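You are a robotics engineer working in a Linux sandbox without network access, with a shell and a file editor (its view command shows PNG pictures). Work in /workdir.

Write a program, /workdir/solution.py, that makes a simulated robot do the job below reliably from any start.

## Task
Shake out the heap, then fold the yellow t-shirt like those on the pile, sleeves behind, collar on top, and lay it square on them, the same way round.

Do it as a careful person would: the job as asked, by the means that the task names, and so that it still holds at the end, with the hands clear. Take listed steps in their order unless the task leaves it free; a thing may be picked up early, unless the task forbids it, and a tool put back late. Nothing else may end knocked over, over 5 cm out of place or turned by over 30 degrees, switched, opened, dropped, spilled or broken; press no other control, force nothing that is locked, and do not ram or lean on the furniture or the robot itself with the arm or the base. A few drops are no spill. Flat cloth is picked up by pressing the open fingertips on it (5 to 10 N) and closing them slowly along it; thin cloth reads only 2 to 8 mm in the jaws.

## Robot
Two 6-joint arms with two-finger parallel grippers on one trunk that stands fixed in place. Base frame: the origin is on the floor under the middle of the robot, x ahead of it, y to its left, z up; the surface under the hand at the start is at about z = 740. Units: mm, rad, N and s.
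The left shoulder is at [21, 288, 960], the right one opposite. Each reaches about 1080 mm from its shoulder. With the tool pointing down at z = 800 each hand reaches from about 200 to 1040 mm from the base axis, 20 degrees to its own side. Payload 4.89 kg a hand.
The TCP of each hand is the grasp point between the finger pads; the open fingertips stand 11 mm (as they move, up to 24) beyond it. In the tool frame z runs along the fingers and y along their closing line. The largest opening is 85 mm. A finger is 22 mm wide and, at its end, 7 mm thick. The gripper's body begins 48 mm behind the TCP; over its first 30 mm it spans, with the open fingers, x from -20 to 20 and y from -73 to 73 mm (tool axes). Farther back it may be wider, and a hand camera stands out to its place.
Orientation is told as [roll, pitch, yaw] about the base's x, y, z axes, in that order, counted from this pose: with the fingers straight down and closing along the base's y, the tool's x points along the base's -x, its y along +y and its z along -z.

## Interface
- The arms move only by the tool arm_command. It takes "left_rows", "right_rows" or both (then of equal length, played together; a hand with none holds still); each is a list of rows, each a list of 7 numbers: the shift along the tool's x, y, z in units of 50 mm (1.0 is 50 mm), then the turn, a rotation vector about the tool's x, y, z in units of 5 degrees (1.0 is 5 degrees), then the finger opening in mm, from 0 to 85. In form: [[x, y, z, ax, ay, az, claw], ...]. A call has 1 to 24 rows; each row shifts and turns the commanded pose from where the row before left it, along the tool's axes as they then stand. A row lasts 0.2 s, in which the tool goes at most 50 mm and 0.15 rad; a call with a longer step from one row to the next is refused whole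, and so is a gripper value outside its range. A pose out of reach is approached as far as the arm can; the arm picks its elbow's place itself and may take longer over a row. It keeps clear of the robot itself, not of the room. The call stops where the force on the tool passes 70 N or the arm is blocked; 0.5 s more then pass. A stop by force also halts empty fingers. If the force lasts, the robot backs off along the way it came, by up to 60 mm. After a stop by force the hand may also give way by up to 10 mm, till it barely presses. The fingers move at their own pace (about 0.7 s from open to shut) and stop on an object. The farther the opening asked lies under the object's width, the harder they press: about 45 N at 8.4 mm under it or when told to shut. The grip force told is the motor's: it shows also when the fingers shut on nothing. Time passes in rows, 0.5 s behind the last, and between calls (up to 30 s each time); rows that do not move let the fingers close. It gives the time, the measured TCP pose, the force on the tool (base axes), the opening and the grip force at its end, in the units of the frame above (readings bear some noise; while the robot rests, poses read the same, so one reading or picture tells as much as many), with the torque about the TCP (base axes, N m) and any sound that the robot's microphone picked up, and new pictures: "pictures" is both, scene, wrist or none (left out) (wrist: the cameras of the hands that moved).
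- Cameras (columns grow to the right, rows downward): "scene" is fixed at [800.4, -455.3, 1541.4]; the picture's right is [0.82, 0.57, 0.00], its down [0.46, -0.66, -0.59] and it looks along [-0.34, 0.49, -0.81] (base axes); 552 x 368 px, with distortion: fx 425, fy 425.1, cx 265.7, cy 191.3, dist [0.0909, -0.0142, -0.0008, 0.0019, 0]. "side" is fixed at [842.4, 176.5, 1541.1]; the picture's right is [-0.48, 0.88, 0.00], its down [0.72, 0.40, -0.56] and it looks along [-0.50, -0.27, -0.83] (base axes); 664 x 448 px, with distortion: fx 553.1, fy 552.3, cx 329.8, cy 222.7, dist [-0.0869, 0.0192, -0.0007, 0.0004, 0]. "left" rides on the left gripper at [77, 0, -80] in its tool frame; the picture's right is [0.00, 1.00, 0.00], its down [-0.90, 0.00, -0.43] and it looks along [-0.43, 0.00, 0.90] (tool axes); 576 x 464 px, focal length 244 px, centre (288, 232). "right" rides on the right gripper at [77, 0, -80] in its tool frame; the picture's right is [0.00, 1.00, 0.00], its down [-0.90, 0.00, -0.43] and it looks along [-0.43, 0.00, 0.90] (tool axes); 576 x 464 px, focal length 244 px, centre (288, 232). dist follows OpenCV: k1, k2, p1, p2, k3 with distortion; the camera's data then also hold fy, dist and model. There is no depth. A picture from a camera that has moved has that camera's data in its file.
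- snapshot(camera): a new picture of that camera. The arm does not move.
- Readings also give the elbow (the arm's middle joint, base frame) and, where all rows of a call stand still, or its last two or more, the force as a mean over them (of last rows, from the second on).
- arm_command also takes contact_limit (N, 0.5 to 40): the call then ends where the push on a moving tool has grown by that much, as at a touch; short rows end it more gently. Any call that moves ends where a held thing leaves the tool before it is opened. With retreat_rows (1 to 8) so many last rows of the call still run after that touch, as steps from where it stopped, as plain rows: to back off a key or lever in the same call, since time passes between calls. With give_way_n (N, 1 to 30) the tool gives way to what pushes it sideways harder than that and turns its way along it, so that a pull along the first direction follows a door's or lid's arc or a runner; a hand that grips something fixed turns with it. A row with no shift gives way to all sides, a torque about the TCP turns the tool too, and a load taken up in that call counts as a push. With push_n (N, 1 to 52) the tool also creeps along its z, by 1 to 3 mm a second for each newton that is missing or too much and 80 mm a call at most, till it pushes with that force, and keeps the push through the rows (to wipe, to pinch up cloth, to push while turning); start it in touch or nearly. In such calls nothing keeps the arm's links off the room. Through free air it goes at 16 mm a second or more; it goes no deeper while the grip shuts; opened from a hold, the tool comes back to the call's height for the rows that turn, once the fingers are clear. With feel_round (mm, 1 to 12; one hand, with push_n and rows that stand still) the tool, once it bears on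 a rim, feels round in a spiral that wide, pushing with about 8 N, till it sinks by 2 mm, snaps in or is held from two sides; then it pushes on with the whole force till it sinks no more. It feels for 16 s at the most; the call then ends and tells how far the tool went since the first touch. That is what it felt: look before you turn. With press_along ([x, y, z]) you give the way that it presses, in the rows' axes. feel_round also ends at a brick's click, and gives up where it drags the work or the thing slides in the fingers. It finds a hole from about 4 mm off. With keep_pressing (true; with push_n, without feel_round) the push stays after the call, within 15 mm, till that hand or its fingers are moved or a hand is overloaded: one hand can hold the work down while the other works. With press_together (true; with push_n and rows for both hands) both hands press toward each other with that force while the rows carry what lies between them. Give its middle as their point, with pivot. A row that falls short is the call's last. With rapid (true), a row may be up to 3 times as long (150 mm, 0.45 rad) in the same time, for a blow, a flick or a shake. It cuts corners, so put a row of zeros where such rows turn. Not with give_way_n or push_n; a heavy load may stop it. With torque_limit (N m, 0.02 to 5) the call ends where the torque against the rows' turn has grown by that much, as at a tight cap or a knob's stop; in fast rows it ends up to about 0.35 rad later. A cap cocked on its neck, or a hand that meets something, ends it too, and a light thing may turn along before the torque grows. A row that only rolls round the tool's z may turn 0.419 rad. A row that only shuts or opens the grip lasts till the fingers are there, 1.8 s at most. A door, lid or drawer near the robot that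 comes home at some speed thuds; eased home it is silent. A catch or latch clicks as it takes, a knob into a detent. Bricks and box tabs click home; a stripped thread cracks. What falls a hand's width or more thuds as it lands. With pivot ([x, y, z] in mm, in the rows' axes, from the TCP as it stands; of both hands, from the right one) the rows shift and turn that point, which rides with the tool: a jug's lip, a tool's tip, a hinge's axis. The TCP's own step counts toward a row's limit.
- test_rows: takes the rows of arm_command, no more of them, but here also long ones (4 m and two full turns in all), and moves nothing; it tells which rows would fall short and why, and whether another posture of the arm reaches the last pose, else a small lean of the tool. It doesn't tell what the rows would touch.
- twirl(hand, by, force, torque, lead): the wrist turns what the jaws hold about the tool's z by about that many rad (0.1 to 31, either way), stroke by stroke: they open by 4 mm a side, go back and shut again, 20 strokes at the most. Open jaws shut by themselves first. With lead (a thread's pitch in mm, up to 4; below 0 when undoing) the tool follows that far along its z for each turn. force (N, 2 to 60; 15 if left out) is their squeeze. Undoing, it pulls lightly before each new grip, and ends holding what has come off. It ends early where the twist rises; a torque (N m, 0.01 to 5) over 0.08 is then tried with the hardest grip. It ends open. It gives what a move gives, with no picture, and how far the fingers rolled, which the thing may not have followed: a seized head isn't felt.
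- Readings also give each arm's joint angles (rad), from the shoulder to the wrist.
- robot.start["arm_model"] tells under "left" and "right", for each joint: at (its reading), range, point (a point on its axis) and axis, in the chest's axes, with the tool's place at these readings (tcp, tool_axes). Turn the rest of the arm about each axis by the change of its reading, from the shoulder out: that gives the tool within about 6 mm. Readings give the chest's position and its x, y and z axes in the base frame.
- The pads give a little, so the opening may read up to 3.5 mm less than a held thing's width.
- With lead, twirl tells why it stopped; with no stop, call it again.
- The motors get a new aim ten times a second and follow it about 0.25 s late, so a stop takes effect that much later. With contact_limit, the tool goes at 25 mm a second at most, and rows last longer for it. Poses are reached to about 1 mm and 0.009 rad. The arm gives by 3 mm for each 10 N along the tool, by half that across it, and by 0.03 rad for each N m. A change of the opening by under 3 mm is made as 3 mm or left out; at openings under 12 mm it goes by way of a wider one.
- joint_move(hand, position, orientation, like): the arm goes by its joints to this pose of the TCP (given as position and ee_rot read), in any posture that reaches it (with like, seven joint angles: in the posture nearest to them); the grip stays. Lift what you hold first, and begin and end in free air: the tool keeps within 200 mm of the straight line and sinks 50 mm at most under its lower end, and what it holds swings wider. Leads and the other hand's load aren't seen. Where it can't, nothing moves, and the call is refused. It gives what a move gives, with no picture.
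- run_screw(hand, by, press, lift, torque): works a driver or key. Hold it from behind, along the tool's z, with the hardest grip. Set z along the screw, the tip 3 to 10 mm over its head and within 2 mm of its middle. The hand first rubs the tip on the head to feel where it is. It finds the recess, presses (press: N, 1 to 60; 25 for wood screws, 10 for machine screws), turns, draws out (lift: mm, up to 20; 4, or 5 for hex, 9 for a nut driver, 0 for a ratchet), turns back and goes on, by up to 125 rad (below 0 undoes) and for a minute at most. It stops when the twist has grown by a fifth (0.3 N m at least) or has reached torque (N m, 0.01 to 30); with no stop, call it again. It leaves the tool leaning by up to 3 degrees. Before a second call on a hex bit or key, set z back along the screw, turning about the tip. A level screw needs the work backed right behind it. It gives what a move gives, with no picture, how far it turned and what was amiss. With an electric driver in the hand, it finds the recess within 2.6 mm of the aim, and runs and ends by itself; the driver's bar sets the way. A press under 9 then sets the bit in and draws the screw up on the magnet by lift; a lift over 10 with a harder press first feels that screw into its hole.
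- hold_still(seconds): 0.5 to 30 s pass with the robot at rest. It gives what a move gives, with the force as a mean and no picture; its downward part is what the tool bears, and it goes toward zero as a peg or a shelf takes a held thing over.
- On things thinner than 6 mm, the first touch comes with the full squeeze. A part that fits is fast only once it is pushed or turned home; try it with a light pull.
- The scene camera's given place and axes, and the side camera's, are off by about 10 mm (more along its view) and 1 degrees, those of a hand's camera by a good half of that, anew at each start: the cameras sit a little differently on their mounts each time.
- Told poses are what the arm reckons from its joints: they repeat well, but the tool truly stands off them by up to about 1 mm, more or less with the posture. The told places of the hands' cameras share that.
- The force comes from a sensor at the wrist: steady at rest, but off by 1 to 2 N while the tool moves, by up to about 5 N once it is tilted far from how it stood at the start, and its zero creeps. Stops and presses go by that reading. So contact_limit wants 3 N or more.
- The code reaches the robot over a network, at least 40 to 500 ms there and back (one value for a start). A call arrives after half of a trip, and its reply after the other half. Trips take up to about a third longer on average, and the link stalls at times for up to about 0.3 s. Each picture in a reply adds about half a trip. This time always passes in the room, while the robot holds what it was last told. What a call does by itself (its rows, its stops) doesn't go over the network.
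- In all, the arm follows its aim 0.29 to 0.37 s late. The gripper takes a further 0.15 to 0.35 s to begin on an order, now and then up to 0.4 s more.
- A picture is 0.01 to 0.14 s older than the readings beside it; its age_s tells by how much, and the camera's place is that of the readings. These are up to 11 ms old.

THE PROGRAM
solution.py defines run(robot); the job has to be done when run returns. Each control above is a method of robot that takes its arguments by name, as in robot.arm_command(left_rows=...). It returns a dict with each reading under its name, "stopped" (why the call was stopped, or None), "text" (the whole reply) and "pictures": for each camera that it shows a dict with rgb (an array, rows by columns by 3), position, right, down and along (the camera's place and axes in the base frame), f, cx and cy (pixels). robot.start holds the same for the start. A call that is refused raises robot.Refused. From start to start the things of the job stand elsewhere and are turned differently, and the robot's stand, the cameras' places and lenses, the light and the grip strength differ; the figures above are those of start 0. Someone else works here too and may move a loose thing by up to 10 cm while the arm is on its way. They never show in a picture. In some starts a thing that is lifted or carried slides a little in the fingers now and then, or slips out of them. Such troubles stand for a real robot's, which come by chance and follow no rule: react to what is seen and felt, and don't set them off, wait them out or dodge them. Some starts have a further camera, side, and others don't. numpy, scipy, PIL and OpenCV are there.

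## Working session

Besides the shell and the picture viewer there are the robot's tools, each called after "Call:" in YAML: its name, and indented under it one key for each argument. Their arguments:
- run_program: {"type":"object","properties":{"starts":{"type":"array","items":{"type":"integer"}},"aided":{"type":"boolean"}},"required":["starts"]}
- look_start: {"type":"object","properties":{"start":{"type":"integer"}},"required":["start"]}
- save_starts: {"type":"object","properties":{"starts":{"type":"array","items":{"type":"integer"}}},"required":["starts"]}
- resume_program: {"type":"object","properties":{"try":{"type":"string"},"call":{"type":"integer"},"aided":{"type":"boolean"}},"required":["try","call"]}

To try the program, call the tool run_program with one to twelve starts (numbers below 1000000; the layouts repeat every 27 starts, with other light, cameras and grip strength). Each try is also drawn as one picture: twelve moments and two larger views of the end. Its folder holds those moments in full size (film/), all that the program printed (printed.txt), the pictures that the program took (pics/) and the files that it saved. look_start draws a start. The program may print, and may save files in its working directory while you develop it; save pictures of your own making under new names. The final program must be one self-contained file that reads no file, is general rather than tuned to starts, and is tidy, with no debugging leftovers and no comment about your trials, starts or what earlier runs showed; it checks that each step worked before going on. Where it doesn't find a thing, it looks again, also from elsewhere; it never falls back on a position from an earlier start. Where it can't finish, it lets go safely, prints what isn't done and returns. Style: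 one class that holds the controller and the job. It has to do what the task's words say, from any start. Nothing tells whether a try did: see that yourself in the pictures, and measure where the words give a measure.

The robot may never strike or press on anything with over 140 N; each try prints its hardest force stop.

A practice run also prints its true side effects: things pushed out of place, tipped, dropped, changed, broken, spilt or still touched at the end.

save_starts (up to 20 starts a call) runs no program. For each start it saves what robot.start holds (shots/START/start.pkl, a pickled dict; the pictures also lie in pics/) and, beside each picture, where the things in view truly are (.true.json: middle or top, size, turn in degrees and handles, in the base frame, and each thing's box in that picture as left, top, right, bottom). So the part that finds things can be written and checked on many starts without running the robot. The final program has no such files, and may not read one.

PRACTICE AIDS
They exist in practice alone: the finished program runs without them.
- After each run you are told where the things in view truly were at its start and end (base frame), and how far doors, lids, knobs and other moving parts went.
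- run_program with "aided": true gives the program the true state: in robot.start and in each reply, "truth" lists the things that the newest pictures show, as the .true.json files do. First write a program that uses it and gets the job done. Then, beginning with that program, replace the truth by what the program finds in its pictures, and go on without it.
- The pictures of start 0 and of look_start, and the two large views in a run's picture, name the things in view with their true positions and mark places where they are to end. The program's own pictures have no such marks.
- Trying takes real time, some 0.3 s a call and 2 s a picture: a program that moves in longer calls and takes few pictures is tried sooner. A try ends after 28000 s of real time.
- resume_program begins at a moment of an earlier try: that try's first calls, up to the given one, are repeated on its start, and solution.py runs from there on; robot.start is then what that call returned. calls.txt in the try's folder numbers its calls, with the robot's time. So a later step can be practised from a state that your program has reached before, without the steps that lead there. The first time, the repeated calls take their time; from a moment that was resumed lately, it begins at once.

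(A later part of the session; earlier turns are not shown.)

```bash
cd /workdir; sed -n 420,860p src/main.py
```

```text
                if self.gaps(balls[:1], others[:1])[0, 0] < 30:
                    gaps = self.gaps(balls, others)
                    costs = own[:, None] + other + np.maximum(0, 1 - gaps / 30)
                    costs[gaps < 4] = np.inf
                    picks = np.unravel_index(costs.argmin(), costs.shape)
            total += costs.min()
            if total == np.inf:
                return np.inf, None
            poses.append([choice[1][pick] for choice, pick in zip(station, picks)])
        return total, np.array(poses).transpose(1, 0, 2)

    def arrange(self, tracks, turns=2, hands=None):
        """Share tracks out to the hands, each turned as suits it best: (cost, plan)."""
        best = (np.inf, None)
        for order in [hands] if hands else itertools.permutations(HANDS, len(tracks)):
            options = []
            for hand, track in zip(order, tracks):
                found = []
                for turn in np.arange(turns) * 2 * np.pi / turns:
                    choices = self.postures(hand, track + np.eye(8)[3] * turn)
                    if choices:
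                        extra = 1.5 * np.sin(turn) ** 2
                        found.append((sum(c[0][0] for c in choices) + extra, extra, choices))
                options.append(sorted(found, key=lambda option: option[0])[:3])
                if not found:
                    break
            for option in itertools.product(*options):
                least, extra, choices = zip(*option)
                if sum(least) < best[0]:
                    cost, poses = self.pair_up(choices)
                    if cost + sum(extra) < best[0]:
                        best = (cost + sum(extra), dict(zip(order, poses)))
        return best

    @staticmethod
    def track(start, way, stations):
        """A track along `way`; each station is (distance, height, lean, opening, freedom)."""
        distance, height, lean, opening, freedom = np.array(stations, float).T
        return np.c_[start + np.outer(distance, way), TABLE + height,
                     np.full(len(height), heading(np.array(way)) + np.pi / 2),
                     -np.outer(lean, way), opening, freedom]

    @staticmethod
    def placed(frame, tracks):
        tracks = np.array(tracks)
        tracks[..., :2] = to_world(frame, tracks[..., :2])
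        tracks[..., 3] += frame[2]
        tracks[..., 4:6] = turned(tracks[..., 4:6], frame[2])
        return tracks

    @staticmethod
    def pick_up(floor=0, opening=JAW):
        return [(0, CRUISE, 0, opening, PRESSED), (0, floor + 5, 0, opening, PRESSED)]

    @staticmethod
    def put_down(distance, floor=0, opening=22):
        return [(distance, floor + 11, LAND_LEAN, 0, LANDING),
                (distance + SWEEP[0], floor + SWEEP[1], SWEEP[2], opening, LANDING),
                (distance + SWEEP[0], floor + CRUISE, SWEEP[2], opening, FREE)]

    def fold_track(self, start, way, distance, floor):
        """Take an edge over a low arc and put it down that far along `way`."""
        arc = [(distance * along, 8 + floor * along + distance * up, LAND_LEAN * along, 0, FREE)
               for along, up in ARC]
        return self.track(start, way, self.pick_up() + arc + self.put_down(distance, floor))

    def side_fold(self, side, corner=None, cuff=None):
        """Tracks in the shirt's frame that fold one side and its sleeve onto the back."""
        corner = (18, side * HALF_WIDTH) if corner is None else corner
        cuff = CUFF * (1, side) if cuff is None else cuff
        crease = self.pile['size'][1] / 2
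        return np.array([
            self.fold_track(point, (0, -side), 2 * (side * point[1] - crease) - JAW / 2 - 12, floor)
            for point, floor in ((corner, 4), (cuff, 10))])

    def top_fold(self, shoulders=(LENGTH - 22,) * 2, hems=(0, 0)):
        """Tracks in the shirt's frame that bring the shoulders over onto the hem."""
        return np.array([
            self.fold_track((shoulder - SHOULDER_INSET, side * SHOULDER_HOLD), (-1, 0),
                            shoulder - SHOULDER_INSET - hem - SHOULDER_LANDING, 8)
            for side, shoulder, hem in zip((1, -1), shoulders, hems)])

    def packet_frame(self, frame):
        """Where the top fold will leave the folded shirt."""
        return np.r_[to_world(frame, (self.pile['size'][0] - 22, 0)), frame[2] + np.pi]

    def lay_tracks(self, offsets, drop):
        """Tracks in the frame of the held edge that lay hanging cloth out behind the hands."""
        stations = [(-drop - 20, drop, 0, 0, FREE), (90 - drop, drop + 30, 0, 0, FREE),
                    (-drop / 2, drop * 0.46, 0.1, 0, FREE), (-70, 48, LAND_LEAN, 0, FREE)]
        return np.array([self.track((0, offset), (-1, 0), stations + self.put_down(-15))
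                         for offset in offsets])

    def lifted(self, grips, onward, spin):
        """Put before `onward` the stations that pinch at `grips` and turn by `spin` on the way."""
        start, end = grips[:, :2].mean(0), onward[:, 0, :2].mean(0)
        tracks = []
        for grip, rest in zip(grips, onward):
            way = direction(grip[2])
            rise = rest[0, 2] - TABLE
            track = self.track(grip[:2], way, self.pick_up(*grip[3:]) + [
                (0, max(rise * up, grip[3] + 90), 0, 0, FREE) for up in (0.3, 0.8, 1, 1)])
            for station, part in zip(track[2:], (0, 0.25, 0.5, 0.75)):
                station[:2] = start + (end - start) * part
                station[:2] += turned(grip[:2] - start, spin * part)
                station[3] += spin * part
            rest = rest.copy()
            rest[:, 3] = track[0, 3] + spin
            tracks.append(np.vstack([track, rest]))
        return np.array(tracks)

    def scoop(self, frame, floor=0):
        """Frames, heights and openings that work a finger in under the fold and grip it."""
        slant = (SCOOP_JAW / 2 + 7) * np.sin(SCOOP_LEAN) - 2
        depths = np.array([-8, -8, SCOOP_DEPTH, SCOOP_DEPTH]) - SCOOP_HOLD
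        frames = np.c_[to_world(frame, np.c_[depths, np.zeros(4)]), np.full(4, frame[2])]
        return frames, floor + np.array([CRUISE, slant, slant, 13]), [SCOOP_JAW] * 3 + [0]

    def slanted(self, grip, frames, heights, openings):
        """Poses with the shirt's fold in the jaws, as near the usual slant as is in reach."""
        hand, skew, roll = grip
        pointing = frames[:, 2] + skew
        yaws = pointing + roll * np.pi / 2
        outward = heading(frames[0, :2] - BASE[hand][:2])
        yaws += outward + wrap(yaws[0] - outward) - yaws[0]
        poses = np.c_[to_world(frames, (SCOOP_HOLD, 0)), TABLE + heights, yaws, 0 * frames[:, :2],
                      openings]
        costs = np.full(len(frames), np.inf)
        for slants in (SLANTS[:1], SLANTS):
            todo = np.flatnonzero(costs > 0)
            trials = np.tile(poses[todo], (len(slants), 1, 1))
            trials[..., 4:6] = turned(slants[:, None], pointing[todo])
            margins = self.arm(hand, trials.reshape(-1, 7))[0].reshape(len(slants), -1)
            extra = (((slants - SLANTS[0]) / (0.45, 0.3)) ** 2).sum(1)[:, None]
            extra = extra * np.select([trials[..., 6] == SCOOP_JAW, trials[..., 6] > 0], [20, 0.3], 1)
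            extra = np.where(margins < -6, np.inf, extra + np.maximum(0, 0.2 - margins / 30))
            costs[todo], poses[todo] = extra.min(0), trials[extra.argmin(0), range(len(todo))]
            if not costs.any():
                break
        return costs.sum(), poses

    def climb(self):
        """Frames, heights and openings that draw the folded shirt onto the pile and leave it."""
        along, above = np.array(CLIMB + RETREAT, float).T
        pile = self.pile['frame']
        frames = np.c_[to_world(pile, np.c_[along, 0 * along]), np.full(len(along), pile[2])]
        return frames, self.pile['top'] - TABLE + above, np.repeat((0, 30), (len(CLIMB), len(RETREAT)))

    def stacking_grips(self):
        """The grips (hand, skew, roll) that reach the pile, with their costs, best first."""
        grips = itertools.product(HANDS, (0, 0.4, -0.4, 0.75, -0.75, 1.1, -1.1), (1, -1))
        costs = sorted((self.slanted(grip, *self.climb())[0] + 4 * grip[1] ** 2, grip)
                       for grip in grips)
        return [(cost, grip) for cost, grip in costs[:10] if cost < costs[0][0] + 5]

    def ways_behind_pile(self, hand, frame, goal):
        """Ways to slide the folded shirt from one frame to another, likely ones first."""
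        size = self.pile['size']
        half = np.array([size[0] / 2, 0])
        first, last = [np.r_[to_world(end, half), end[2]] for end in (frame, goal)]
        knots = np.linspace(first, last, 4) + np.zeros((4000, 1, 1))
        spins = wrap(last[2] - first[2]) + 2 * np.pi * self.random.integers(-1, 2, len(knots))
        knots[..., 2] = first[2] + np.outer(spins, np.linspace(0, 1, 4))
        knots[:, 1:3] += (self.random.normal(size=(len(knots), 2, 3)) * (170, 170, 0.9)
                          * self.random.uniform(0.1, 1, (len(knots), 1, 1)))
        knots = knots[abs(spins) < 4.5]
        shares = np.array([np.interp(np.linspace(0, 3, 16)[1:-1], range(4), row) for row in np.eye(4)])
        ways = np.einsum('nkd,ks->nsd', knots, shares)
        ways[..., :2] = to_world(ways, -half)
        outline = dotted([np.array([(0, 1), (2, 1), (2, -1), (0, -1), (0, 1)]) * size / 2], 100)
        points = to_world(ways[:, :, None], outline)
        room = np.minimum(self.from_edges(points) + 15, self.from_pile(points) - 10).min((1, 2))
        wrists = length(to_world(ways, (SCOOP_HOLD - 190, 0)) - BASE[hand][:2])
        costs = length(np.diff(points, axis=1)).mean(2).sum(1) / 200
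        costs += (np.maximum(0, np.maximum(wrists - 860, 220 - wrists)) / 100).sum(1)
        costs += np.maximum(0, 1 - room / 25)
        order = [index for index in np.argsort(costs)[:1500] if room[index] > 0][:25]
        return zip(costs[order], ways[order])

    def plan_stacking(self, frame):
        """One hand scoops up the fold, slides it behind the pile and draws it up onto that."""
        pile, top = self.pile['frame'], self.pile['top'] - TABLE
        start, end = self.scoop(frame), self.climb()
        grips = [(cost + self.slanted(grip, *start)[0], grip) for cost, grip in self.pile['grips']]
        best = (np.inf, None)
        for hand in HANDS:
            for effort, way in self.ways_behind_pile(hand, frame, end[0][0]):
                frames = np.vstack([start[0], way, end[0] + (0, 0, way[-1, 2] - pile[2])])
                apart = self.from_pile(to_world(way, (SCOOP_HOLD, 0)))
                heights = np.r_[start[1], np.interp(apart, (70, 170), (top + 14, 13)), end[1]]
                openings = np.r_[start[2], np.zeros(len(way)), end[2]]
                for least, grip in grips:
                    if grip[0] == hand and effort + least < best[0]:
                        cost, poses = self.slanted(grip, frames, heights, openings)
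                        cost += effort + 4 * grip[1] ** 2
                        if cost < best[0]:
                            best = (cost, {hand: poses})
        return best

    def plan_side(self, frame, tracks):
        """Plan a side fold for both hands at once or else pinch by pinch: (cost, plans)."""
        tracks = self.placed(frame, tracks)
        cost, plan = self.arrange(tracks)
        if cost > SOLO_COST:
            costs, plans = zip(*[self.arrange([track]) for track in tracks])
            if SOLO_COST + sum(costs) < cost:
                return SOLO_COST + sum(costs), plans
        return cost, [plan]

    def side_cost(self, frame, side):
        return self.plan_side(frame, self.side_fold(side))[0]

    def top_cost(self, frame):
        """How awkward the top fold is in this frame, and the scooping up after it."""
        cost = self.arrange(self.placed(frame, self.top_fold()))[0]
        if cost == np.inf:
            return cost
        scoop, best = self.scoop(self.packet_frame(frame)), np.inf
        for extra, grip in self.pile['grips']:
            extra -= self.pile['grips'][0][0]
            if extra < best:
                best = min(best, extra + self.slanted(grip, *scoop)[0])
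        return cost + best

    def folding_cost(self, frame):
        """How awkward it is to fold a shirt that lies flat in this frame."""
        cost = sum(self.side_cost(frame, side) for side in (1, -1))
        return cost + min(self.top_cost(frame), 3 * SLIDE_COST) if cost < np.inf else cost

    @staticmethod
    def strain(frames, tracks, orders=(HANDS, HANDS[::-1])):
        """A rough measure, for each frame, of how far from easy reach these tracks lie."""
        points = to_world(frames[:, None, None], tracks[..., :2])
        return np.min([sum((((length(points[:, k] - BASE[hand][:2]) - 620) / 260) ** 4).mean(1)
                           for k, hand in enumerate(order)) for order in orders], 0)

    def room_for(self, frames, outline):
        points = to_world(frames[:, None], dotted([outline + outline[:1]], 90))
        return np.minimum(self.from_edges(points), self.from_pile(points) - 30).min(1)

    def plan_slide(self, frame, folded_side):
        """Plan how to slide the shirt to where its next fold is easier: (goal, plan), or None."""
        half = self.pile['size'][1] / 2
        if folded_side:
            outline = [(0, half), (LENGTH, half), CUFF * (1, -1), (0, -HALF_WIDTH)]
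            outline, presses = list(np.array(outline) * (1, folded_side)), folded_side * (half - 22)
            tracks = self.side_fold(-folded_side)
        else:
            outline, presses = [(0, half), (LENGTH, half), (LENGTH, -half), (0, -half)], 0
            tracks = self.top_fold()

        def cost_at(goal):
            if not folded_side:
                return self.top_cost(goal)
            cost = self.side_cost(goal, -folded_side)
            return cost + min(self.top_cost(goal), 2 * SLIDE_COST) if cost < np.inf else cost

        best = (cost_at(frame) - SLIDE_COST, None)
        presses = np.array([(28, presses), (LENGTH - 45, presses)])
        shifts = np.arange(-270, 271, 30)
        moves = np.stack(np.meshgrid(shifts, shifts, np.radians(range(-70, 71, 10))), -1)
        middle = np.r_[to_world(frame, (LENGTH / 2, 0)), frame[2]]
        ways = middle + moves.reshape(-1, 1, 3) * np.linspace(0, 1, 4)[:, None]
        ways[..., :2] = to_world(ways, (-LENGTH / 2, 0))
        steps = to_frame(frame, to_world(ways[:, -1:], presses)) - presses
        sizes = length(steps).max(1) / 80
        room = np.minimum(self.room_for(ways[:, -1], outline), self.room_for(ways[:, 2], outline))
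        usable = (room > 5) & ((folded_side * steps[..., 1]).min(1) > -15)
        ranks = sizes + self.strain(ways[:, -1], tracks[:, [1, 5]]) + 1000 * ~usable
        for index in np.argsort(ranks)[:min(150, usable.sum())]:
            way = ways[index, [0, 0, 1, 2, 3]]
            cost = sizes[index] + (cost_at(way[-1]) if sizes[index] < best[0] else np.inf)
            if cost < best[0]:
                extra, plan = self.arrange([
                    np.c_[to_world(way, press), TABLE + np.array([CRUISE, 12, 12, 12, 12]), way[:, 2],
                          np.tile((0, 0, 12, 0.6), (5, 1))] for press in presses], 4)
                if cost + extra / 2 < best[0]:
                    best = (cost + extra / 2, (way[-1], plan))
        return best[1]

    def plan_lay(self, grips, flips, by_hem, to_fold):
        """Choose hands for the grips and a place to lay the shirt out that suits the next step."""
        span = length(grips[0, :2] - grips[-1, :2]) if by_hem else CUFF_SPAN
        offsets = np.array([0.5, -0.5] if len(grips) == 2 else [0]) * span
        drop = LENGTH + 25 if by_hem else 410
        lays = [self.lay_tracks(offsets * (-1 if flip else 1), drop) for flip in flips]
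        outline = FLAT_OUTLINE if by_hem else [(0, 215), (340, 170), (340, -170), (0, -215)]
        hem = np.array([self.track((0 if by_hem else 265, side * 140), (1, 0), self.pick_up())
                        for side in (1, -1)])
        frames = np.stack(np.meshgrid(np.arange(210, 1100, 25), np.arange(-700, 800, 25),
                                      np.arange(36) * np.pi / 18), -1).reshape(-1, 3)
        frames = frames[self.from_edges(frames[:, :2]) > 15]
        frames = frames[self.room_for(frames, list(lays[0][:, 1, :2])) > 10]
        room = self.room_for(frames, outline)
        frames, cramped = frames[room > 10], np.maximum(0, 1 - room[room > 10] / 50) * 3
        if to_fold:
            later = sum(np.minimum(self.strain(frames, tracks[:, [1, 5]]), cap) for tracks, cap in (
                (self.side_fold(1), SOLO_COST), (self.side_fold(-1), SOLO_COST),
                (self.top_fold(), 2 * SLIDE_COST)))
        else:
            strains = np.sort([self.strain(frames, hem, [order])
                               for order in (HANDS, HANDS[::-1])], 0)
            later = strains[0] + np.minimum(strains[1], SLIDE_COST)

        def next_cost(frame):
            if to_fold:
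                return self.folding_cost(frame)
            one, other = sorted(self.arrange(self.placed(frame, hem), 2, order)[0]
                                for order in (HANDS, HANDS[::-1]))
            return 2 * one + min(2 * other, 2 * SLIDE_COST)

        best = (np.inf, None)
        for hands in itertools.permutations(HANDS, len(grips)):
            effort, pinch = self.arrange([self.track(grip[:2], direction(grip[2]), self.pick_up())
                                          for grip in grips], 2 if by_hem else 8, hands)
            if pinch is None:
                continue
            held = grips.copy()
            held[:, 2] = [track[0, 3] - np.pi / 2 for track in pinch.values()]
            ranks = np.array([cramped + later + self.strain(frames, lay[:, [0, 4]], [hands]) / 2
                              for lay in lays])
            ranks += self.random.uniform(0, 1.5, ranks.shape)
            found = 0
            for flat in np.argsort(ranks, axis=None)[:300]:
                which, index = np.unravel_index(flat, ranks.shape)
                onward = self.placed(frames[index], lays[which])
                line = heading(onward[0, 0, :2] - onward[-1, 0, :2])
                tracks = self.lifted(held, onward, wrap(line - heading(held[0, :2] - held[-1, :2])))
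                cost, plan = self.arrange(tracks, 2, hands)
                found += plan is not None
                cost = cost / 2 + cramped[index]
                if cost < best[0]:
                    cost += next_cost(frames[index])
                if cost < best[0]:
                    best = (cost, dict(plan=plan, tracks=tracks, frame=frames[index], cost=cost))
                if found > 40 and best[1]:
                    break
        return best[1]

    # ------------------------------------------------------------------ seeing

    def picture(self, hand):
        """A picture from a hand's camera, white-balanced, with the fingers blanked out."""
        shot = self.robot.snapshot(camera=hand)
        self.state = shot if hand + '_position' in shot else self.state
        return self.view(hand, shot['pictures'][hand])

    @staticmethod
    def view(hand, picture):
        colour = picture['rgb'].astype(np.float32)
        clear = cv2.fillPoly(np.ones(colour.shape[:2], np.uint8), [FINGERS_IN_PICTURE], 0)
        top = colour.max(2)
        pale = colour[(clear > 0) & (colour.min(2) > 0.78 * top) & (top > 110) & (top < 250)]
        if len(pale) > 500:
            colour /= np.median(pale / pale.mean(1, keepdims=True), 0)
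        colour[clear == 0] = np.nan
        return dict(hand=hand, colour=colour, clear=clear, focal=picture['f'],
                    grey=cv2.cvtColor(picture['rgb'], cv2.COLOR_RGB2GRAY),
                    middle=np.array([picture['cx'], picture['cy']]),
                    position=np.array(picture['position'], float),
                    axes=np.c_[picture['right'], picture['down'], picture['along']])

    @staticmethod
    def mounted(view, mount):
        """The camera's place and axes once the error of its mount is taken out."""
        return (view['position'] + view['axes'] @ mount[:3] * 5,
                view['axes'] @ Rotation.from_rotvec(mount[3:] * 0.008).as_matrix())

    def pixels(self, view, points, height):
        position, axes = self.mounted(view, self.mounts[view['hand']])
        rays = (np.insert(points, 2, height, axis=-1) - position) @ axes
        depth = np.maximum(rays[..., 2:], 1)
        return (rays[..., :2] / depth * view['focal'] + view['middle']).clip(-9999, 9999)

    def from_above(self, views, grid, height):
        """What each view shows on a level grid; NaN where it cannot see."""
        return np.array([
            cv2.remap(view['colour'], self.pixels(view, grid, height).astype(np.float32), None,
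                      cv2.INTER_LINEAR, borderValue=(np.nan,) * 3) for view in views])

    @staticmethod
    def hue_and_strength(colour):
        hsv = cv2.cvtColor(np.nan_to_num(colour).astype(np.float32) / 255, cv2.COLOR_RGB2HSV)
        return hsv[..., 0], hsv[..., 1] * (hsv[..., 2] > 0.12)

    def calibrate(self, views):
        """Find how the hand cameras sit, from features that several views share."""
        sift, features = cv2.SIFT_create(500, contrastThreshold=0.015), []
        for view in views:
            spots, descriptors = sift.detectAndCompute(view['grey'], view['clear'])
            rays = (np.array([spot.pt for spot in spots]) + 0.25 - view['middle']) / view['focal']
            rays = np.c_[rays, np.ones(len(rays))]
            features.append((rays / length(rays)[:, None], descriptors))
        matches = np.array([
            (i, j, *features[i][0][a.queryIdx], *features[j][0][a.trainIdx])
            for i, j in itertools.combinations(range(len(views)), 2)
            for a, b in cv2.BFMatcher().knnMatch(features[i][1], features[j][1], 2)
            if a.distance < 0.72 * b.distance])
        first, second = matches[:, :2].astype(int).T

        def misses(mounts):
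            mounts = dict(zip(HANDS, mounts.reshape(2, 6)))
            places, axes = map(np.array, zip(*[self.mounted(v, mounts[v['hand']]) for v in views]))
            a = np.einsum('nij,nj->ni', axes[first], matches[:, 2:5])
            b = np.einsum('nij,nj->ni', axes[second], matches[:, 5:])
            base = places[second] - places[first]
            scale = np.hypot(length(np.cross(base, a)), length(np.cross(base, b)))
            return views[0]['focal'] * (base * np.cross(a, b)).sum(1) / scale

        mounts = np.zeros(12)
        for limit, scale in ((14, 2), (3, 0.7), (1.5, 0.5)):
            keep = abs(misses(mounts)) < limit
            mounts = least_squares(lambda m: np.r_[misses(m)[keep], 0.5 * m], mounts,
                                   loss='cauchy', f_scale=scale).x
        self.mounts = dict(zip(HANDS, mounts.reshape(2, 6)))

    def find_table(self, grid, layers, inside):
        """Fit a rectangle to the edges that all views see in the same place at table height."""
        light = np.log(layers.mean(3) + 10)
        fall = np.stack([np.nan_to_num(np.nanmedian(np.roll(light, 1, k) - np.roll(light, -1, k), 0))
                         for k in (2, 1)], -1)
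        edge = length(fall) > 0.04
        points, weights = grid[edge] - inside, np.minimum(length(fall[edge]) / 0.12, 1)
        normals = fall[edge] / length(fall[edge])[:, None]

        def votes(angle, allowed=True):
            use = (normals @ direction(angle) > 0.94) & allowed
            counts = np.histogram(points[use] @ direction(angle), np.arange(40, 1600, 5),
                                  weights=weights[use])[0]
            return np.convolve(counts, np.ones(3), 'same')

        quarters = np.arange(4) * np.pi / 2
        angles = quarters + max(np.radians(np.arange(0, 90, 0.5)),
                                key=lambda a: sum(votes(a + q).max() for q in quarters))
        outward, distance = direction(angles), np.full(4, 1600.0)
        for k in (0, 1, 2, 3) * 2:
            between = (points @ outward[[k - 1, k - 3]].T < distance[[k - 1, k - 3]]).all(1)
            count = votes(angles[k], between)
            distance[k] = 42.5 + 5 * count.argmax() if count.max() > 120 else 1600
        self.edges = np.c_[outward, distance + outward @ inside]
        shoulders = np.array([BASE[hand][:2] for hand in HANDS])
```

```bash
cd /workdir; sed -n 860,1300p src/main.py
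```

```text
        shoulders = np.array([BASE[hand][:2] for hand in HANDS])
        self.walls = self.edges[self.edges[:, 2] > (outward @ shoulders.T).max(1) + 260]

    def survey(self, views):
        """Find the table and, roughly, the pile and the heap. Gives the pile's place or None."""
        self.calibrate(views)
        grid = grid_around((700, 0), 1100, 5.0)
        layers = self.from_above(views, grid, TABLE)
        hue, strength = self.hue_and_strength(np.nanmedian(layers, 0))

        def densest(mask):
            share = cv2.blur(mask.astype(np.float32), (36, 36))
            return grid.reshape(-1, 2)[share.argmax()] if share.max() > 0.12 else None

        pile = densest((abs(hue - 210) < 30) & (strength > 0.2))
        if pile is not None:
            self.find_table(grid, layers, pile)
            self.shirt_place = densest((strength > 0.28) & (self.from_edges(grid) > 10)
                                       & (length(grid - pile) > 230))
        return pile

    def look_around(self):
        """Look over the room with both hands until the pile and the heap are found."""
        views = [self.view(hand, self.robot.start['pictures'][hand]) for hand in HANDS]
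        middle = (self.pose['left'][1] + self.pose['right'][1]) / 2
        for shift in (0, -200, 200):
            across = dict(left=min(middle + shift + 220, 450), right=middle + shift - 220)
            across['right'] = min(across['right'], across['left'] - 400)
            for x, z, yaw, lean in ((520, 1156, 0, 0), (560, 1156, 0.87, 0.26),
                                    (560, 1156, -0.87, 0.26), (590, 1000, 0, -0.35)):
                self.travel({hand: np.r_[x, across[hand], z, yaw, lean * direction(yaw), 85]
                             for hand in HANDS})
                self.robot.hold_still(seconds=0.5)
                views += [self.picture(hand) for hand in HANDS]
            pile = self.survey(views)
            if pile is not None and self.shirt_place is not None and self.find_pile(pile):
                return
        raise RuntimeError('the heap and the pile were not both found')

    def look_at(self, place):
        """Two views of this place from above, taken from opposite sides."""
        options = []
        for hand in HANDS:
            away = place - BASE[hand][:2]
            for far in (770, 660, 550):
                spot = BASE[hand][:2] + direction(heading(away)) * np.clip(length(away), 430, far)
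                track = np.array([np.r_[spot - 60 * direction(yaw), TABLE + 370, yaw, 0, 0, 85, 0.3]
                                  for yaw in heading(away) + np.array([-1, 1]) * np.pi / 2])
                cost, plan = self.arrange([track], 1, (hand,))
                options.append((cost + length(spot - place) / 50 + length(away) / 1000, plan))
        plan = min(options, key=lambda option: option[0])[1]
        if plan is None:
            raise RuntimeError('there is no room to look from')
        (hand, poses), = plan.items()
        views = []
        for pose in sorted(poses, key=lambda pose: abs(pose[3] - self.pose[hand][3])):
            self.travel({hand: pose})
            self.state = self.robot.hold_still(seconds=0.5)
            self.read_poses()
            views.append(self.picture(hand))
        return views

    def coloured(self, views, grid, heights, least):
        """Where all views see coloured cloth at all these heights, and the colours at the last."""
        mask = np.ones(grid.shape[:2], bool)
        for height in heights:
            layers = self.from_above(views, grid, height)
            for layer in layers:
                strong = (self.hue_and_strength(layer)[1] > least).astype(np.uint8)
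                strong = cv2.morphologyEx(strong, cv2.MORPH_CLOSE, PALE_BAND)
                mask &= (strong > 0) | np.isnan(layer[..., 0])
        colour = np.nanmean(layers, 0)
        return mask & ~np.isnan(colour[..., 0]), colour

    @staticmethod
    def blob(mask, telling):
        """The piece of the mask that has most of the telling cells, with its holes filled."""
        mask = ndimage.binary_opening(ndimage.binary_closing(mask, iterations=2), iterations=1)
        pieces = ndimage.label(mask)[0]
        counts = np.bincount(pieces[telling & mask], minlength=2)
        return ndimage.binary_fill_holes(pieces == counts.argmax()) if counts.max() > 300 else None

    def find_pile(self, place):
        for _ in range(3):
            pile = self.measure_pile(self.look_at(place), place)
            if pile is None:
                return False
            middle = to_world(pile['frame'], (pile['size'][0] / 2, 0))
            if length(middle - place) < 110:
                self.pile = pile
                pile['grips'] = self.stacking_grips()
                return True
            place = middle
        return False

    def measure_pile(self, views, place):
        """The pile's height, size and frame; its collar is at the plain end."""
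        grid = grid_around(place, 300, CELL)
        on_table = self.from_edges(grid) > 0

        def footprint(top):
            mask, colour = self.coloured(views, grid, (TABLE + 6, top), 0.13)
            hue, strength = self.hue_and_strength(colour)
            return self.blob(mask & on_table, abs(hue - 210) < 30), colour, hue

        mask = footprint(TABLE + 30)[0]
        if mask is None:
            return None

        def mismatch(height):
            layers = self.from_above(views, grid[mask][None, ::5], height)
            tints = layers / layers.sum(-1, keepdims=True)
            return np.nanmean(abs(tints[0] - tints[1]))

        top = min(np.arange(TABLE + 10, TABLE + 130, 2), key=mismatch)
        mask, colour, hue = footprint(top - 6)
        if mask is None:
            return None
        middle, sides, angle = cv2.minAreaRect(grid[mask].astype(np.float32))
        angle = np.radians(angle) + (np.pi / 2 if sides[1] > sides[0] else 0)
        plain = grid[mask & (abs(hue - 210) < 25)].mean(0) - middle
        angle += np.pi * (plain @ direction(angle) < 0)
        cells = turned(grid[mask], -angle)
        low, high = np.percentile(cells, 0.3, axis=0) - 4, np.percentile(cells, 99.7, axis=0) + 4
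        frame = np.r_[turned((low[0], (low[1] + high[1]) / 2), angle), angle]
        return dict(frame=frame, size=high - low, top=top, views=views)

    def measure_shirt(self, views, place):
        """The shirt's shape on the table, or None."""
        grid = grid_around(place, 440, CELL)
        mask, colour = self.coloured(views, grid, (TABLE + 3,), 0.21)
        hue, _ = self.hue_and_strength(colour)
        yellow = abs(hue - 54) < 12
        mask &= (self.from_edges(grid) > 6) | yellow
        mask = self.blob(mask & (self.from_pile(grid) > 18), yellow)
        if mask is None:
            return None
        depth = ndimage.distance_transform_edt(mask) - ndimage.distance_transform_edt(~mask)
        return dict(cells=grid[mask], printed=(abs(hue - 54) > 22)[mask], origin=grid[0, 0],
                    depth=ndimage.gaussian_filter(depth, 1) * CELL, colour=colour)

    def find_shirt(self):
        """Look where the shirt should be and, failing that, all round there."""
        places = [self.shirt_place] + [self.shirt_place + 330 * direction(angle)
                                       for angle in np.arange(6) * np.pi / 3]
        for place in places:
            for _ in range(3 * int(self.from_edges(place) > -50)):
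                shape = self.measure_shirt(self.look_at(place), place)
                if shape is None:
                    break
                self.shirt_place = (shape['cells'].min(0) + shape['cells'].max(0)) / 2
                if length(self.shirt_place - place) < 90:
                    return shape
                place = self.shirt_place
        raise RuntimeError('the shirt is not to be seen')

    @staticmethod
    def depth(shape, points):
        """How far these points lie inside the shape."""
        cells = (points - shape['origin']) / CELL
        return ndimage.map_coordinates(shape['depth'], cells.T[::-1], order=1, mode='nearest')

    def fit(self, shape, edges, frame):
        """Move the frame until these edges lie on the outline: (frame, each point's miss)."""
        points, unit = dotted(edges, 10), np.array([1, 1, 1 / 150])
        result = least_squares(
            lambda x: self.depth(shape, to_world(frame + x * unit, points)), np.full(3, 0.5),
            loss='soft_l1', f_scale=3, diff_step=None, max_nfev=40)
        return frame + result.x * unit, abs(result.fun)

    @staticmethod
    def corners(shape):
        hull = cv2.convexHull(shape['cells'].astype(np.float32))
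        return cv2.approxPolyDP(hull, 9, True)[:, 0].astype(float)

    @staticmethod
    def print_share(shape, frame, along, half_width):
        a, u = to_frame(frame, shape['cells']).T
        inside = (a > along[0]) & (a < along[1]) & (abs(u) < half_width)
        return shape['printed'][inside].mean() if inside.any() else 1.0

    def find_hem(self, shape):
        """The frame of a plain, straight edge as wide as the shirt with square corners, or None."""
        best = (6.5, None)
        for a, b in itertools.permutations(self.corners(shape), 2):
            frame = np.r_[(a + b) / 2, heading(b - a) + np.pi / 2]
            if abs(length(b - a) - 2 * HALF_WIDTH) > 50:
                continue
            if to_frame(frame, shape['cells'])[:, 0].min() < -30:
                continue
            frame, misses = self.fit(shape, HEM_EDGES, frame)
            if misses.mean() < best[0] and self.print_share(shape, frame, (5, 50), 140) < 0.05:
                best = (misses.mean(), frame)
        return best[1]

    @staticmethod
    def farthest(cells, way, among):
        """The middle of the cells, among these, that lie farthest that way."""
        cells = cells[among]
        if not len(cells):
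            raise RuntimeError('the shirt is not shaped as expected')
        reach = cells @ (np.array(way) / length(np.array(way)))
        return cells[reach > reach.max() - 3].mean(0)

    def cuffs(self, shape, frame):
        cells = to_frame(frame, shape['cells'])
        return np.array([self.farthest(cells, (0.3, side), cells[:, 0] > 0.55 * cells[:, 0].max())
                         for side in (1, -1)])

    # ------------------------------------------------------------------ the job

    def shake_and_lay(self, lay, stretch):
        """Lift the shirt, draw it taut, shake it and lay it out."""
        plan, hands = lay['plan'], tuple(lay['plan'])
        if not self.pinch(plan):
            return False
        self.glide({hand: plan[hand][2:5 if stretch else 7] for hand in hands})
        if stretch and all(self.holds(hand) for hand in hands):
            plan = self.draw_taut(lay)
        if stretch:
            self.glide({hand: plan[hand][5:7] for hand in hands})
        self.glide({hand: plan[hand][[7, 7, 6, 6] * SHAKES] for hand in hands}, 140, 0.42,
                   rapid=True)
        self.state = self.robot.hold_still(seconds=SETTLE)
        self.shirt_place = to_world(lay['frame'], (190, 0))
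        return self.set_down({hand: plan[hand][8:] for hand in hands}, 40)

    def draw_taut(self, lay):
        """Move the hands apart until the cloth pulls, and give the plan for that width."""
        hands, tracks = tuple(lay['plan']), np.array(list(lay['plan'].values()))
        middles = tracks[..., :2].mean(0)

        def spread(width):
            wide = tracks.copy()
            away = tracks[..., :2] - middles
            wide[:, 4:, :2] = (middles + away / length(away)[..., None] * width / 2)[:, 4:]
            wide = np.dstack([wide, lay['tracks'][..., 7]])
            wide[..., 4:6] = lay['tracks'][..., 4:6]
            return self.arrange(wide, 1, hands)[1]

        start = length(tracks[0, 4, :2] - tracks[1, 4, :2])
        for width in CUFF_SPAN - np.array([0, 25, 50]):
            plan = spread(width) if width > start else None
            if plan:
                self.glide({hand: plan[hand][4:5] for hand in hands}, 6, 0.02, contact_limit=3)
                break
        width = length(self.pose['left'][:2] - self.pose['right'][:2])
        for slack in (8, 30, 60):
            plan = spread(width - slack)
            if plan:
                return plan
        raise RuntimeError('there is no room to lay the shirt out')

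    def hang_by_hem(self, shape, frame):
        cells = to_frame(frame, shape['cells'])
        grips = []
        for side in (1, -1):
            across = self.farthest(cells, (0, side), cells[:, 0] < 20)[1] - side * 14
            edge = self.farthest(cells, (-1, 0), abs(cells[:, 1] - across) < 10)[0]
            grips.append(np.r_[to_world(frame, (edge + HEM_INSET, across)), frame[2], 0, JAW])
        face_up = self.print_share(shape, frame, (110, 160), 70) > 0.4
        lay = self.plan_lay(np.array(grips), [face_up], True, True)
        if lay is None or lay['cost'] > 30:
            lay = self.plan_lay(np.array(grips), [False, True], True, False) or lay
        return lay is not None and self.shake_and_lay(lay, False) is not None

    def hang_by_corners(self, shape, pairs):
        """Shake the shirt out by the first of these pairs of corners that both hands reach."""
        middle = shape['cells'].mean(0)
        for points in list(pairs[:6]) + [[point] for point in self.corners(shape)]:
            inward = heading(middle - np.array(points))
            grips = np.c_[points + CORNER_INSET * direction(inward), inward,
                          np.tile((0, JAW), (len(points), 1))]
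            lay = self.plan_lay(grips, [False, True][:len(points)], False, False)
            if lay:
                return self.shake_and_lay(lay, len(points) == 2)
        raise RuntimeError('the shirt is out of reach')

    def corner_pairs(self, shape, fresh):
        """Pairs of corners: the farthest apart for a fresh heap, later on neighbouring ones."""
        pairs = [np.array(pair) for pair in itertools.combinations(self.corners(shape), 2)]
        spans = np.array([length(a - b) for a, b in pairs])
        middle = shape['cells'].mean(0)
        merit = np.array([length(pair - middle).sum() for pair in pairs]) + spans
        if not fresh:
            merit += self.random.uniform(0, 120, len(pairs)) - 3 * np.maximum(0, spans - 360)
        return [pairs[k] for k in np.argsort(-merit) if spans[k] > 130]

    def body_lies_flat(self, shape, frame):
        frame, misses = self.fit(shape, BODY_EDGES, frame)
        cells = to_frame(frame, shape['cells'])
        top = self.farthest(cells, (1, 0), abs(cells[:, 1]) < 90)
        return (misses.mean() < 5 and top[0] > LENGTH - 22 and shape['printed'].mean() < 0.02)

    def shake_out(self):
        """Shake the shirt out until it lies flat on its front: (shape, frame)."""
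        shaken = hem_rounds = 0
        for _ in range(MAX_LAYS):
            shape = self.find_shirt()
            frame = self.find_hem(shape)
            if frame is not None and shaken and self.body_lies_flat(shape, frame):
                frame = self.fit(shape, BODY_EDGES, frame)[0]
                cuffs = self.cuffs(shape, frame)
                if self.folding_cost(frame) < np.inf and abs(cuffs[:, 1]).min() > HALF_WIDTH + 18:
                    return shape, frame
            if frame is not None and hem_rounds < 3 and self.hang_by_hem(shape, frame):
                hem_rounds += 1
            else:
                pairs = self.corner_pairs(shape, not shaken)
                if frame is not None:
                    pairs.insert(0, to_world(frame, self.cuffs(shape, frame)))
                self.hang_by_corners(shape, pairs)
                hem_rounds = 0
            shaken += 1
        raise RuntimeError('the shirt would not lie flat')

    def fold(self, plan):
        if plan is None:
            raise RuntimeError('a fold is out of reach')
        if not self.pinch(plan):
            return False
        self.set_down({hand: track[2:] for hand, track in plan.items()})
        return True

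    def follow(self, frame, folded):
        """Find the shirt near this frame, with these sides folded in: (shape, frame)."""
        self.shirt_place = to_world(frame, (LENGTH / 2, 0))
        shape = self.find_shirt()
        free = [side for side in (1, -1) if side not in folded]
        if free:
            edges = [[(0, -60 * side), (0, side * HALF_WIDTH), (200, side * (HALF_WIDTH + 3))]
                     for side in free]
        else:
            half = self.pile['size'][1] / 2
            edges = [[(380, half), (0, half), (0, -half), (380, -half)]]
        return shape, self.fit(shape, edges, frame)[0]

    def bring_in_reach(self, shape, frame, folded):
        for _ in range(2):
            move = self.plan_slide(frame, sum(folded))
            if move is None:
                break
            self.slide(move[1])
            shape, frame = self.follow(move[0], folded)
        return shape, frame

    def fold_sides(self, shape, frame):
        folded = []
        for side in sorted((1, -1), key=lambda side: self.side_cost(frame, side)):
            for _ in range(3):
                cells = to_frame(frame, shape['cells'])
                edge = self.farthest(cells, (0, side), abs(cells[:, 0] - 18) < 10)[1]
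                cuff = self.cuffs(shape, frame)[int(side < 0)] - (4, side * CUFF_INSET)
                plans = self.plan_side(frame, self.side_fold(side, (18, edge), cuff))[1]
                if all(self.fold(plan) for plan in plans):
                    folded.append(side)
                shape, frame = self.follow(frame, folded)
                if side in folded:
                    break
            else:
                raise RuntimeError('the side could not be pinched')
        return self.bring_in_reach(shape, frame, folded)

    def fold_top(self, shape, frame):
        """Fold the collar end over, which leaves the front on top. Gives the fold's frame."""
        for _ in range(3):
            cells = to_frame(frame, shape['cells'])
            shoulders, hems = [
                [self.farthest(cells, (way, 0), abs(cells[:, 1] - side * SHOULDER_HOLD) < 6)[0]
                 for side in (1, -1)] for way in (1, -1)]
            if self.fold(self.arrange(self.placed(frame, self.top_fold(shoulders, hems)))[1]):
                return self.find_packet(self.packet_frame(frame))
            shape, frame = self.follow(frame, [1, -1])
        raise RuntimeError('the shoulders could not be pinched')

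    def find_packet(self, frame):
        self.shirt_place = to_world(frame, (self.pile['size'][0] / 2, 0))
        shape, half = self.find_shirt(), self.pile['size'][1] / 2
        return self.fit(shape, [[(170, half), (0, half), (0, -half), (170, -half)]], frame)[0]

    def pile_middle(self):
        return to_world(self.pile['frame'], (self.pile['size'][0] / 2, 0))

    def stack(self, frame):
        if not self.find_pile(self.pile_middle()):
            raise RuntimeError('the pile is not to be seen')
        plan = self.plan_stacking(frame)[1]
        if plan is None:
            raise RuntimeError('the pile is out of reach')
        (hand, poses), = plan.items()
        self.travel({hand: poses[0]})
        self.glide({hand: poses[1:2]})
        self.glide({hand: poses[2:3]}, 10)
        self.glide({hand: poses[3:4]})
        if not self.holds(hand):
            raise RuntimeError('the folded shirt could not be gripped')
        self.glide({hand: poses[4:-len(RETREAT)]}, 35)
        self.glide({hand: poses[-len(RETREAT):][:1]})
        self.glide({hand: poses[1 - len(RETREAT):]}, 30)
        self.look_at(self.pile_middle())

    def run(self):
        try:
            self.look_around()
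            self.stack(self.fold_top(*self.fold_sides(*self.shake_out())))
            self.travel({})
        except (RuntimeError, self.robot.Refused) as trouble:
            print('Not done:', trouble)
            self.let_go()


def run(robot):
    with warnings.catch_warnings():
        warnings.simplefilter('ignore', RuntimeWarning)
        ShirtFolder(robot).run()
```

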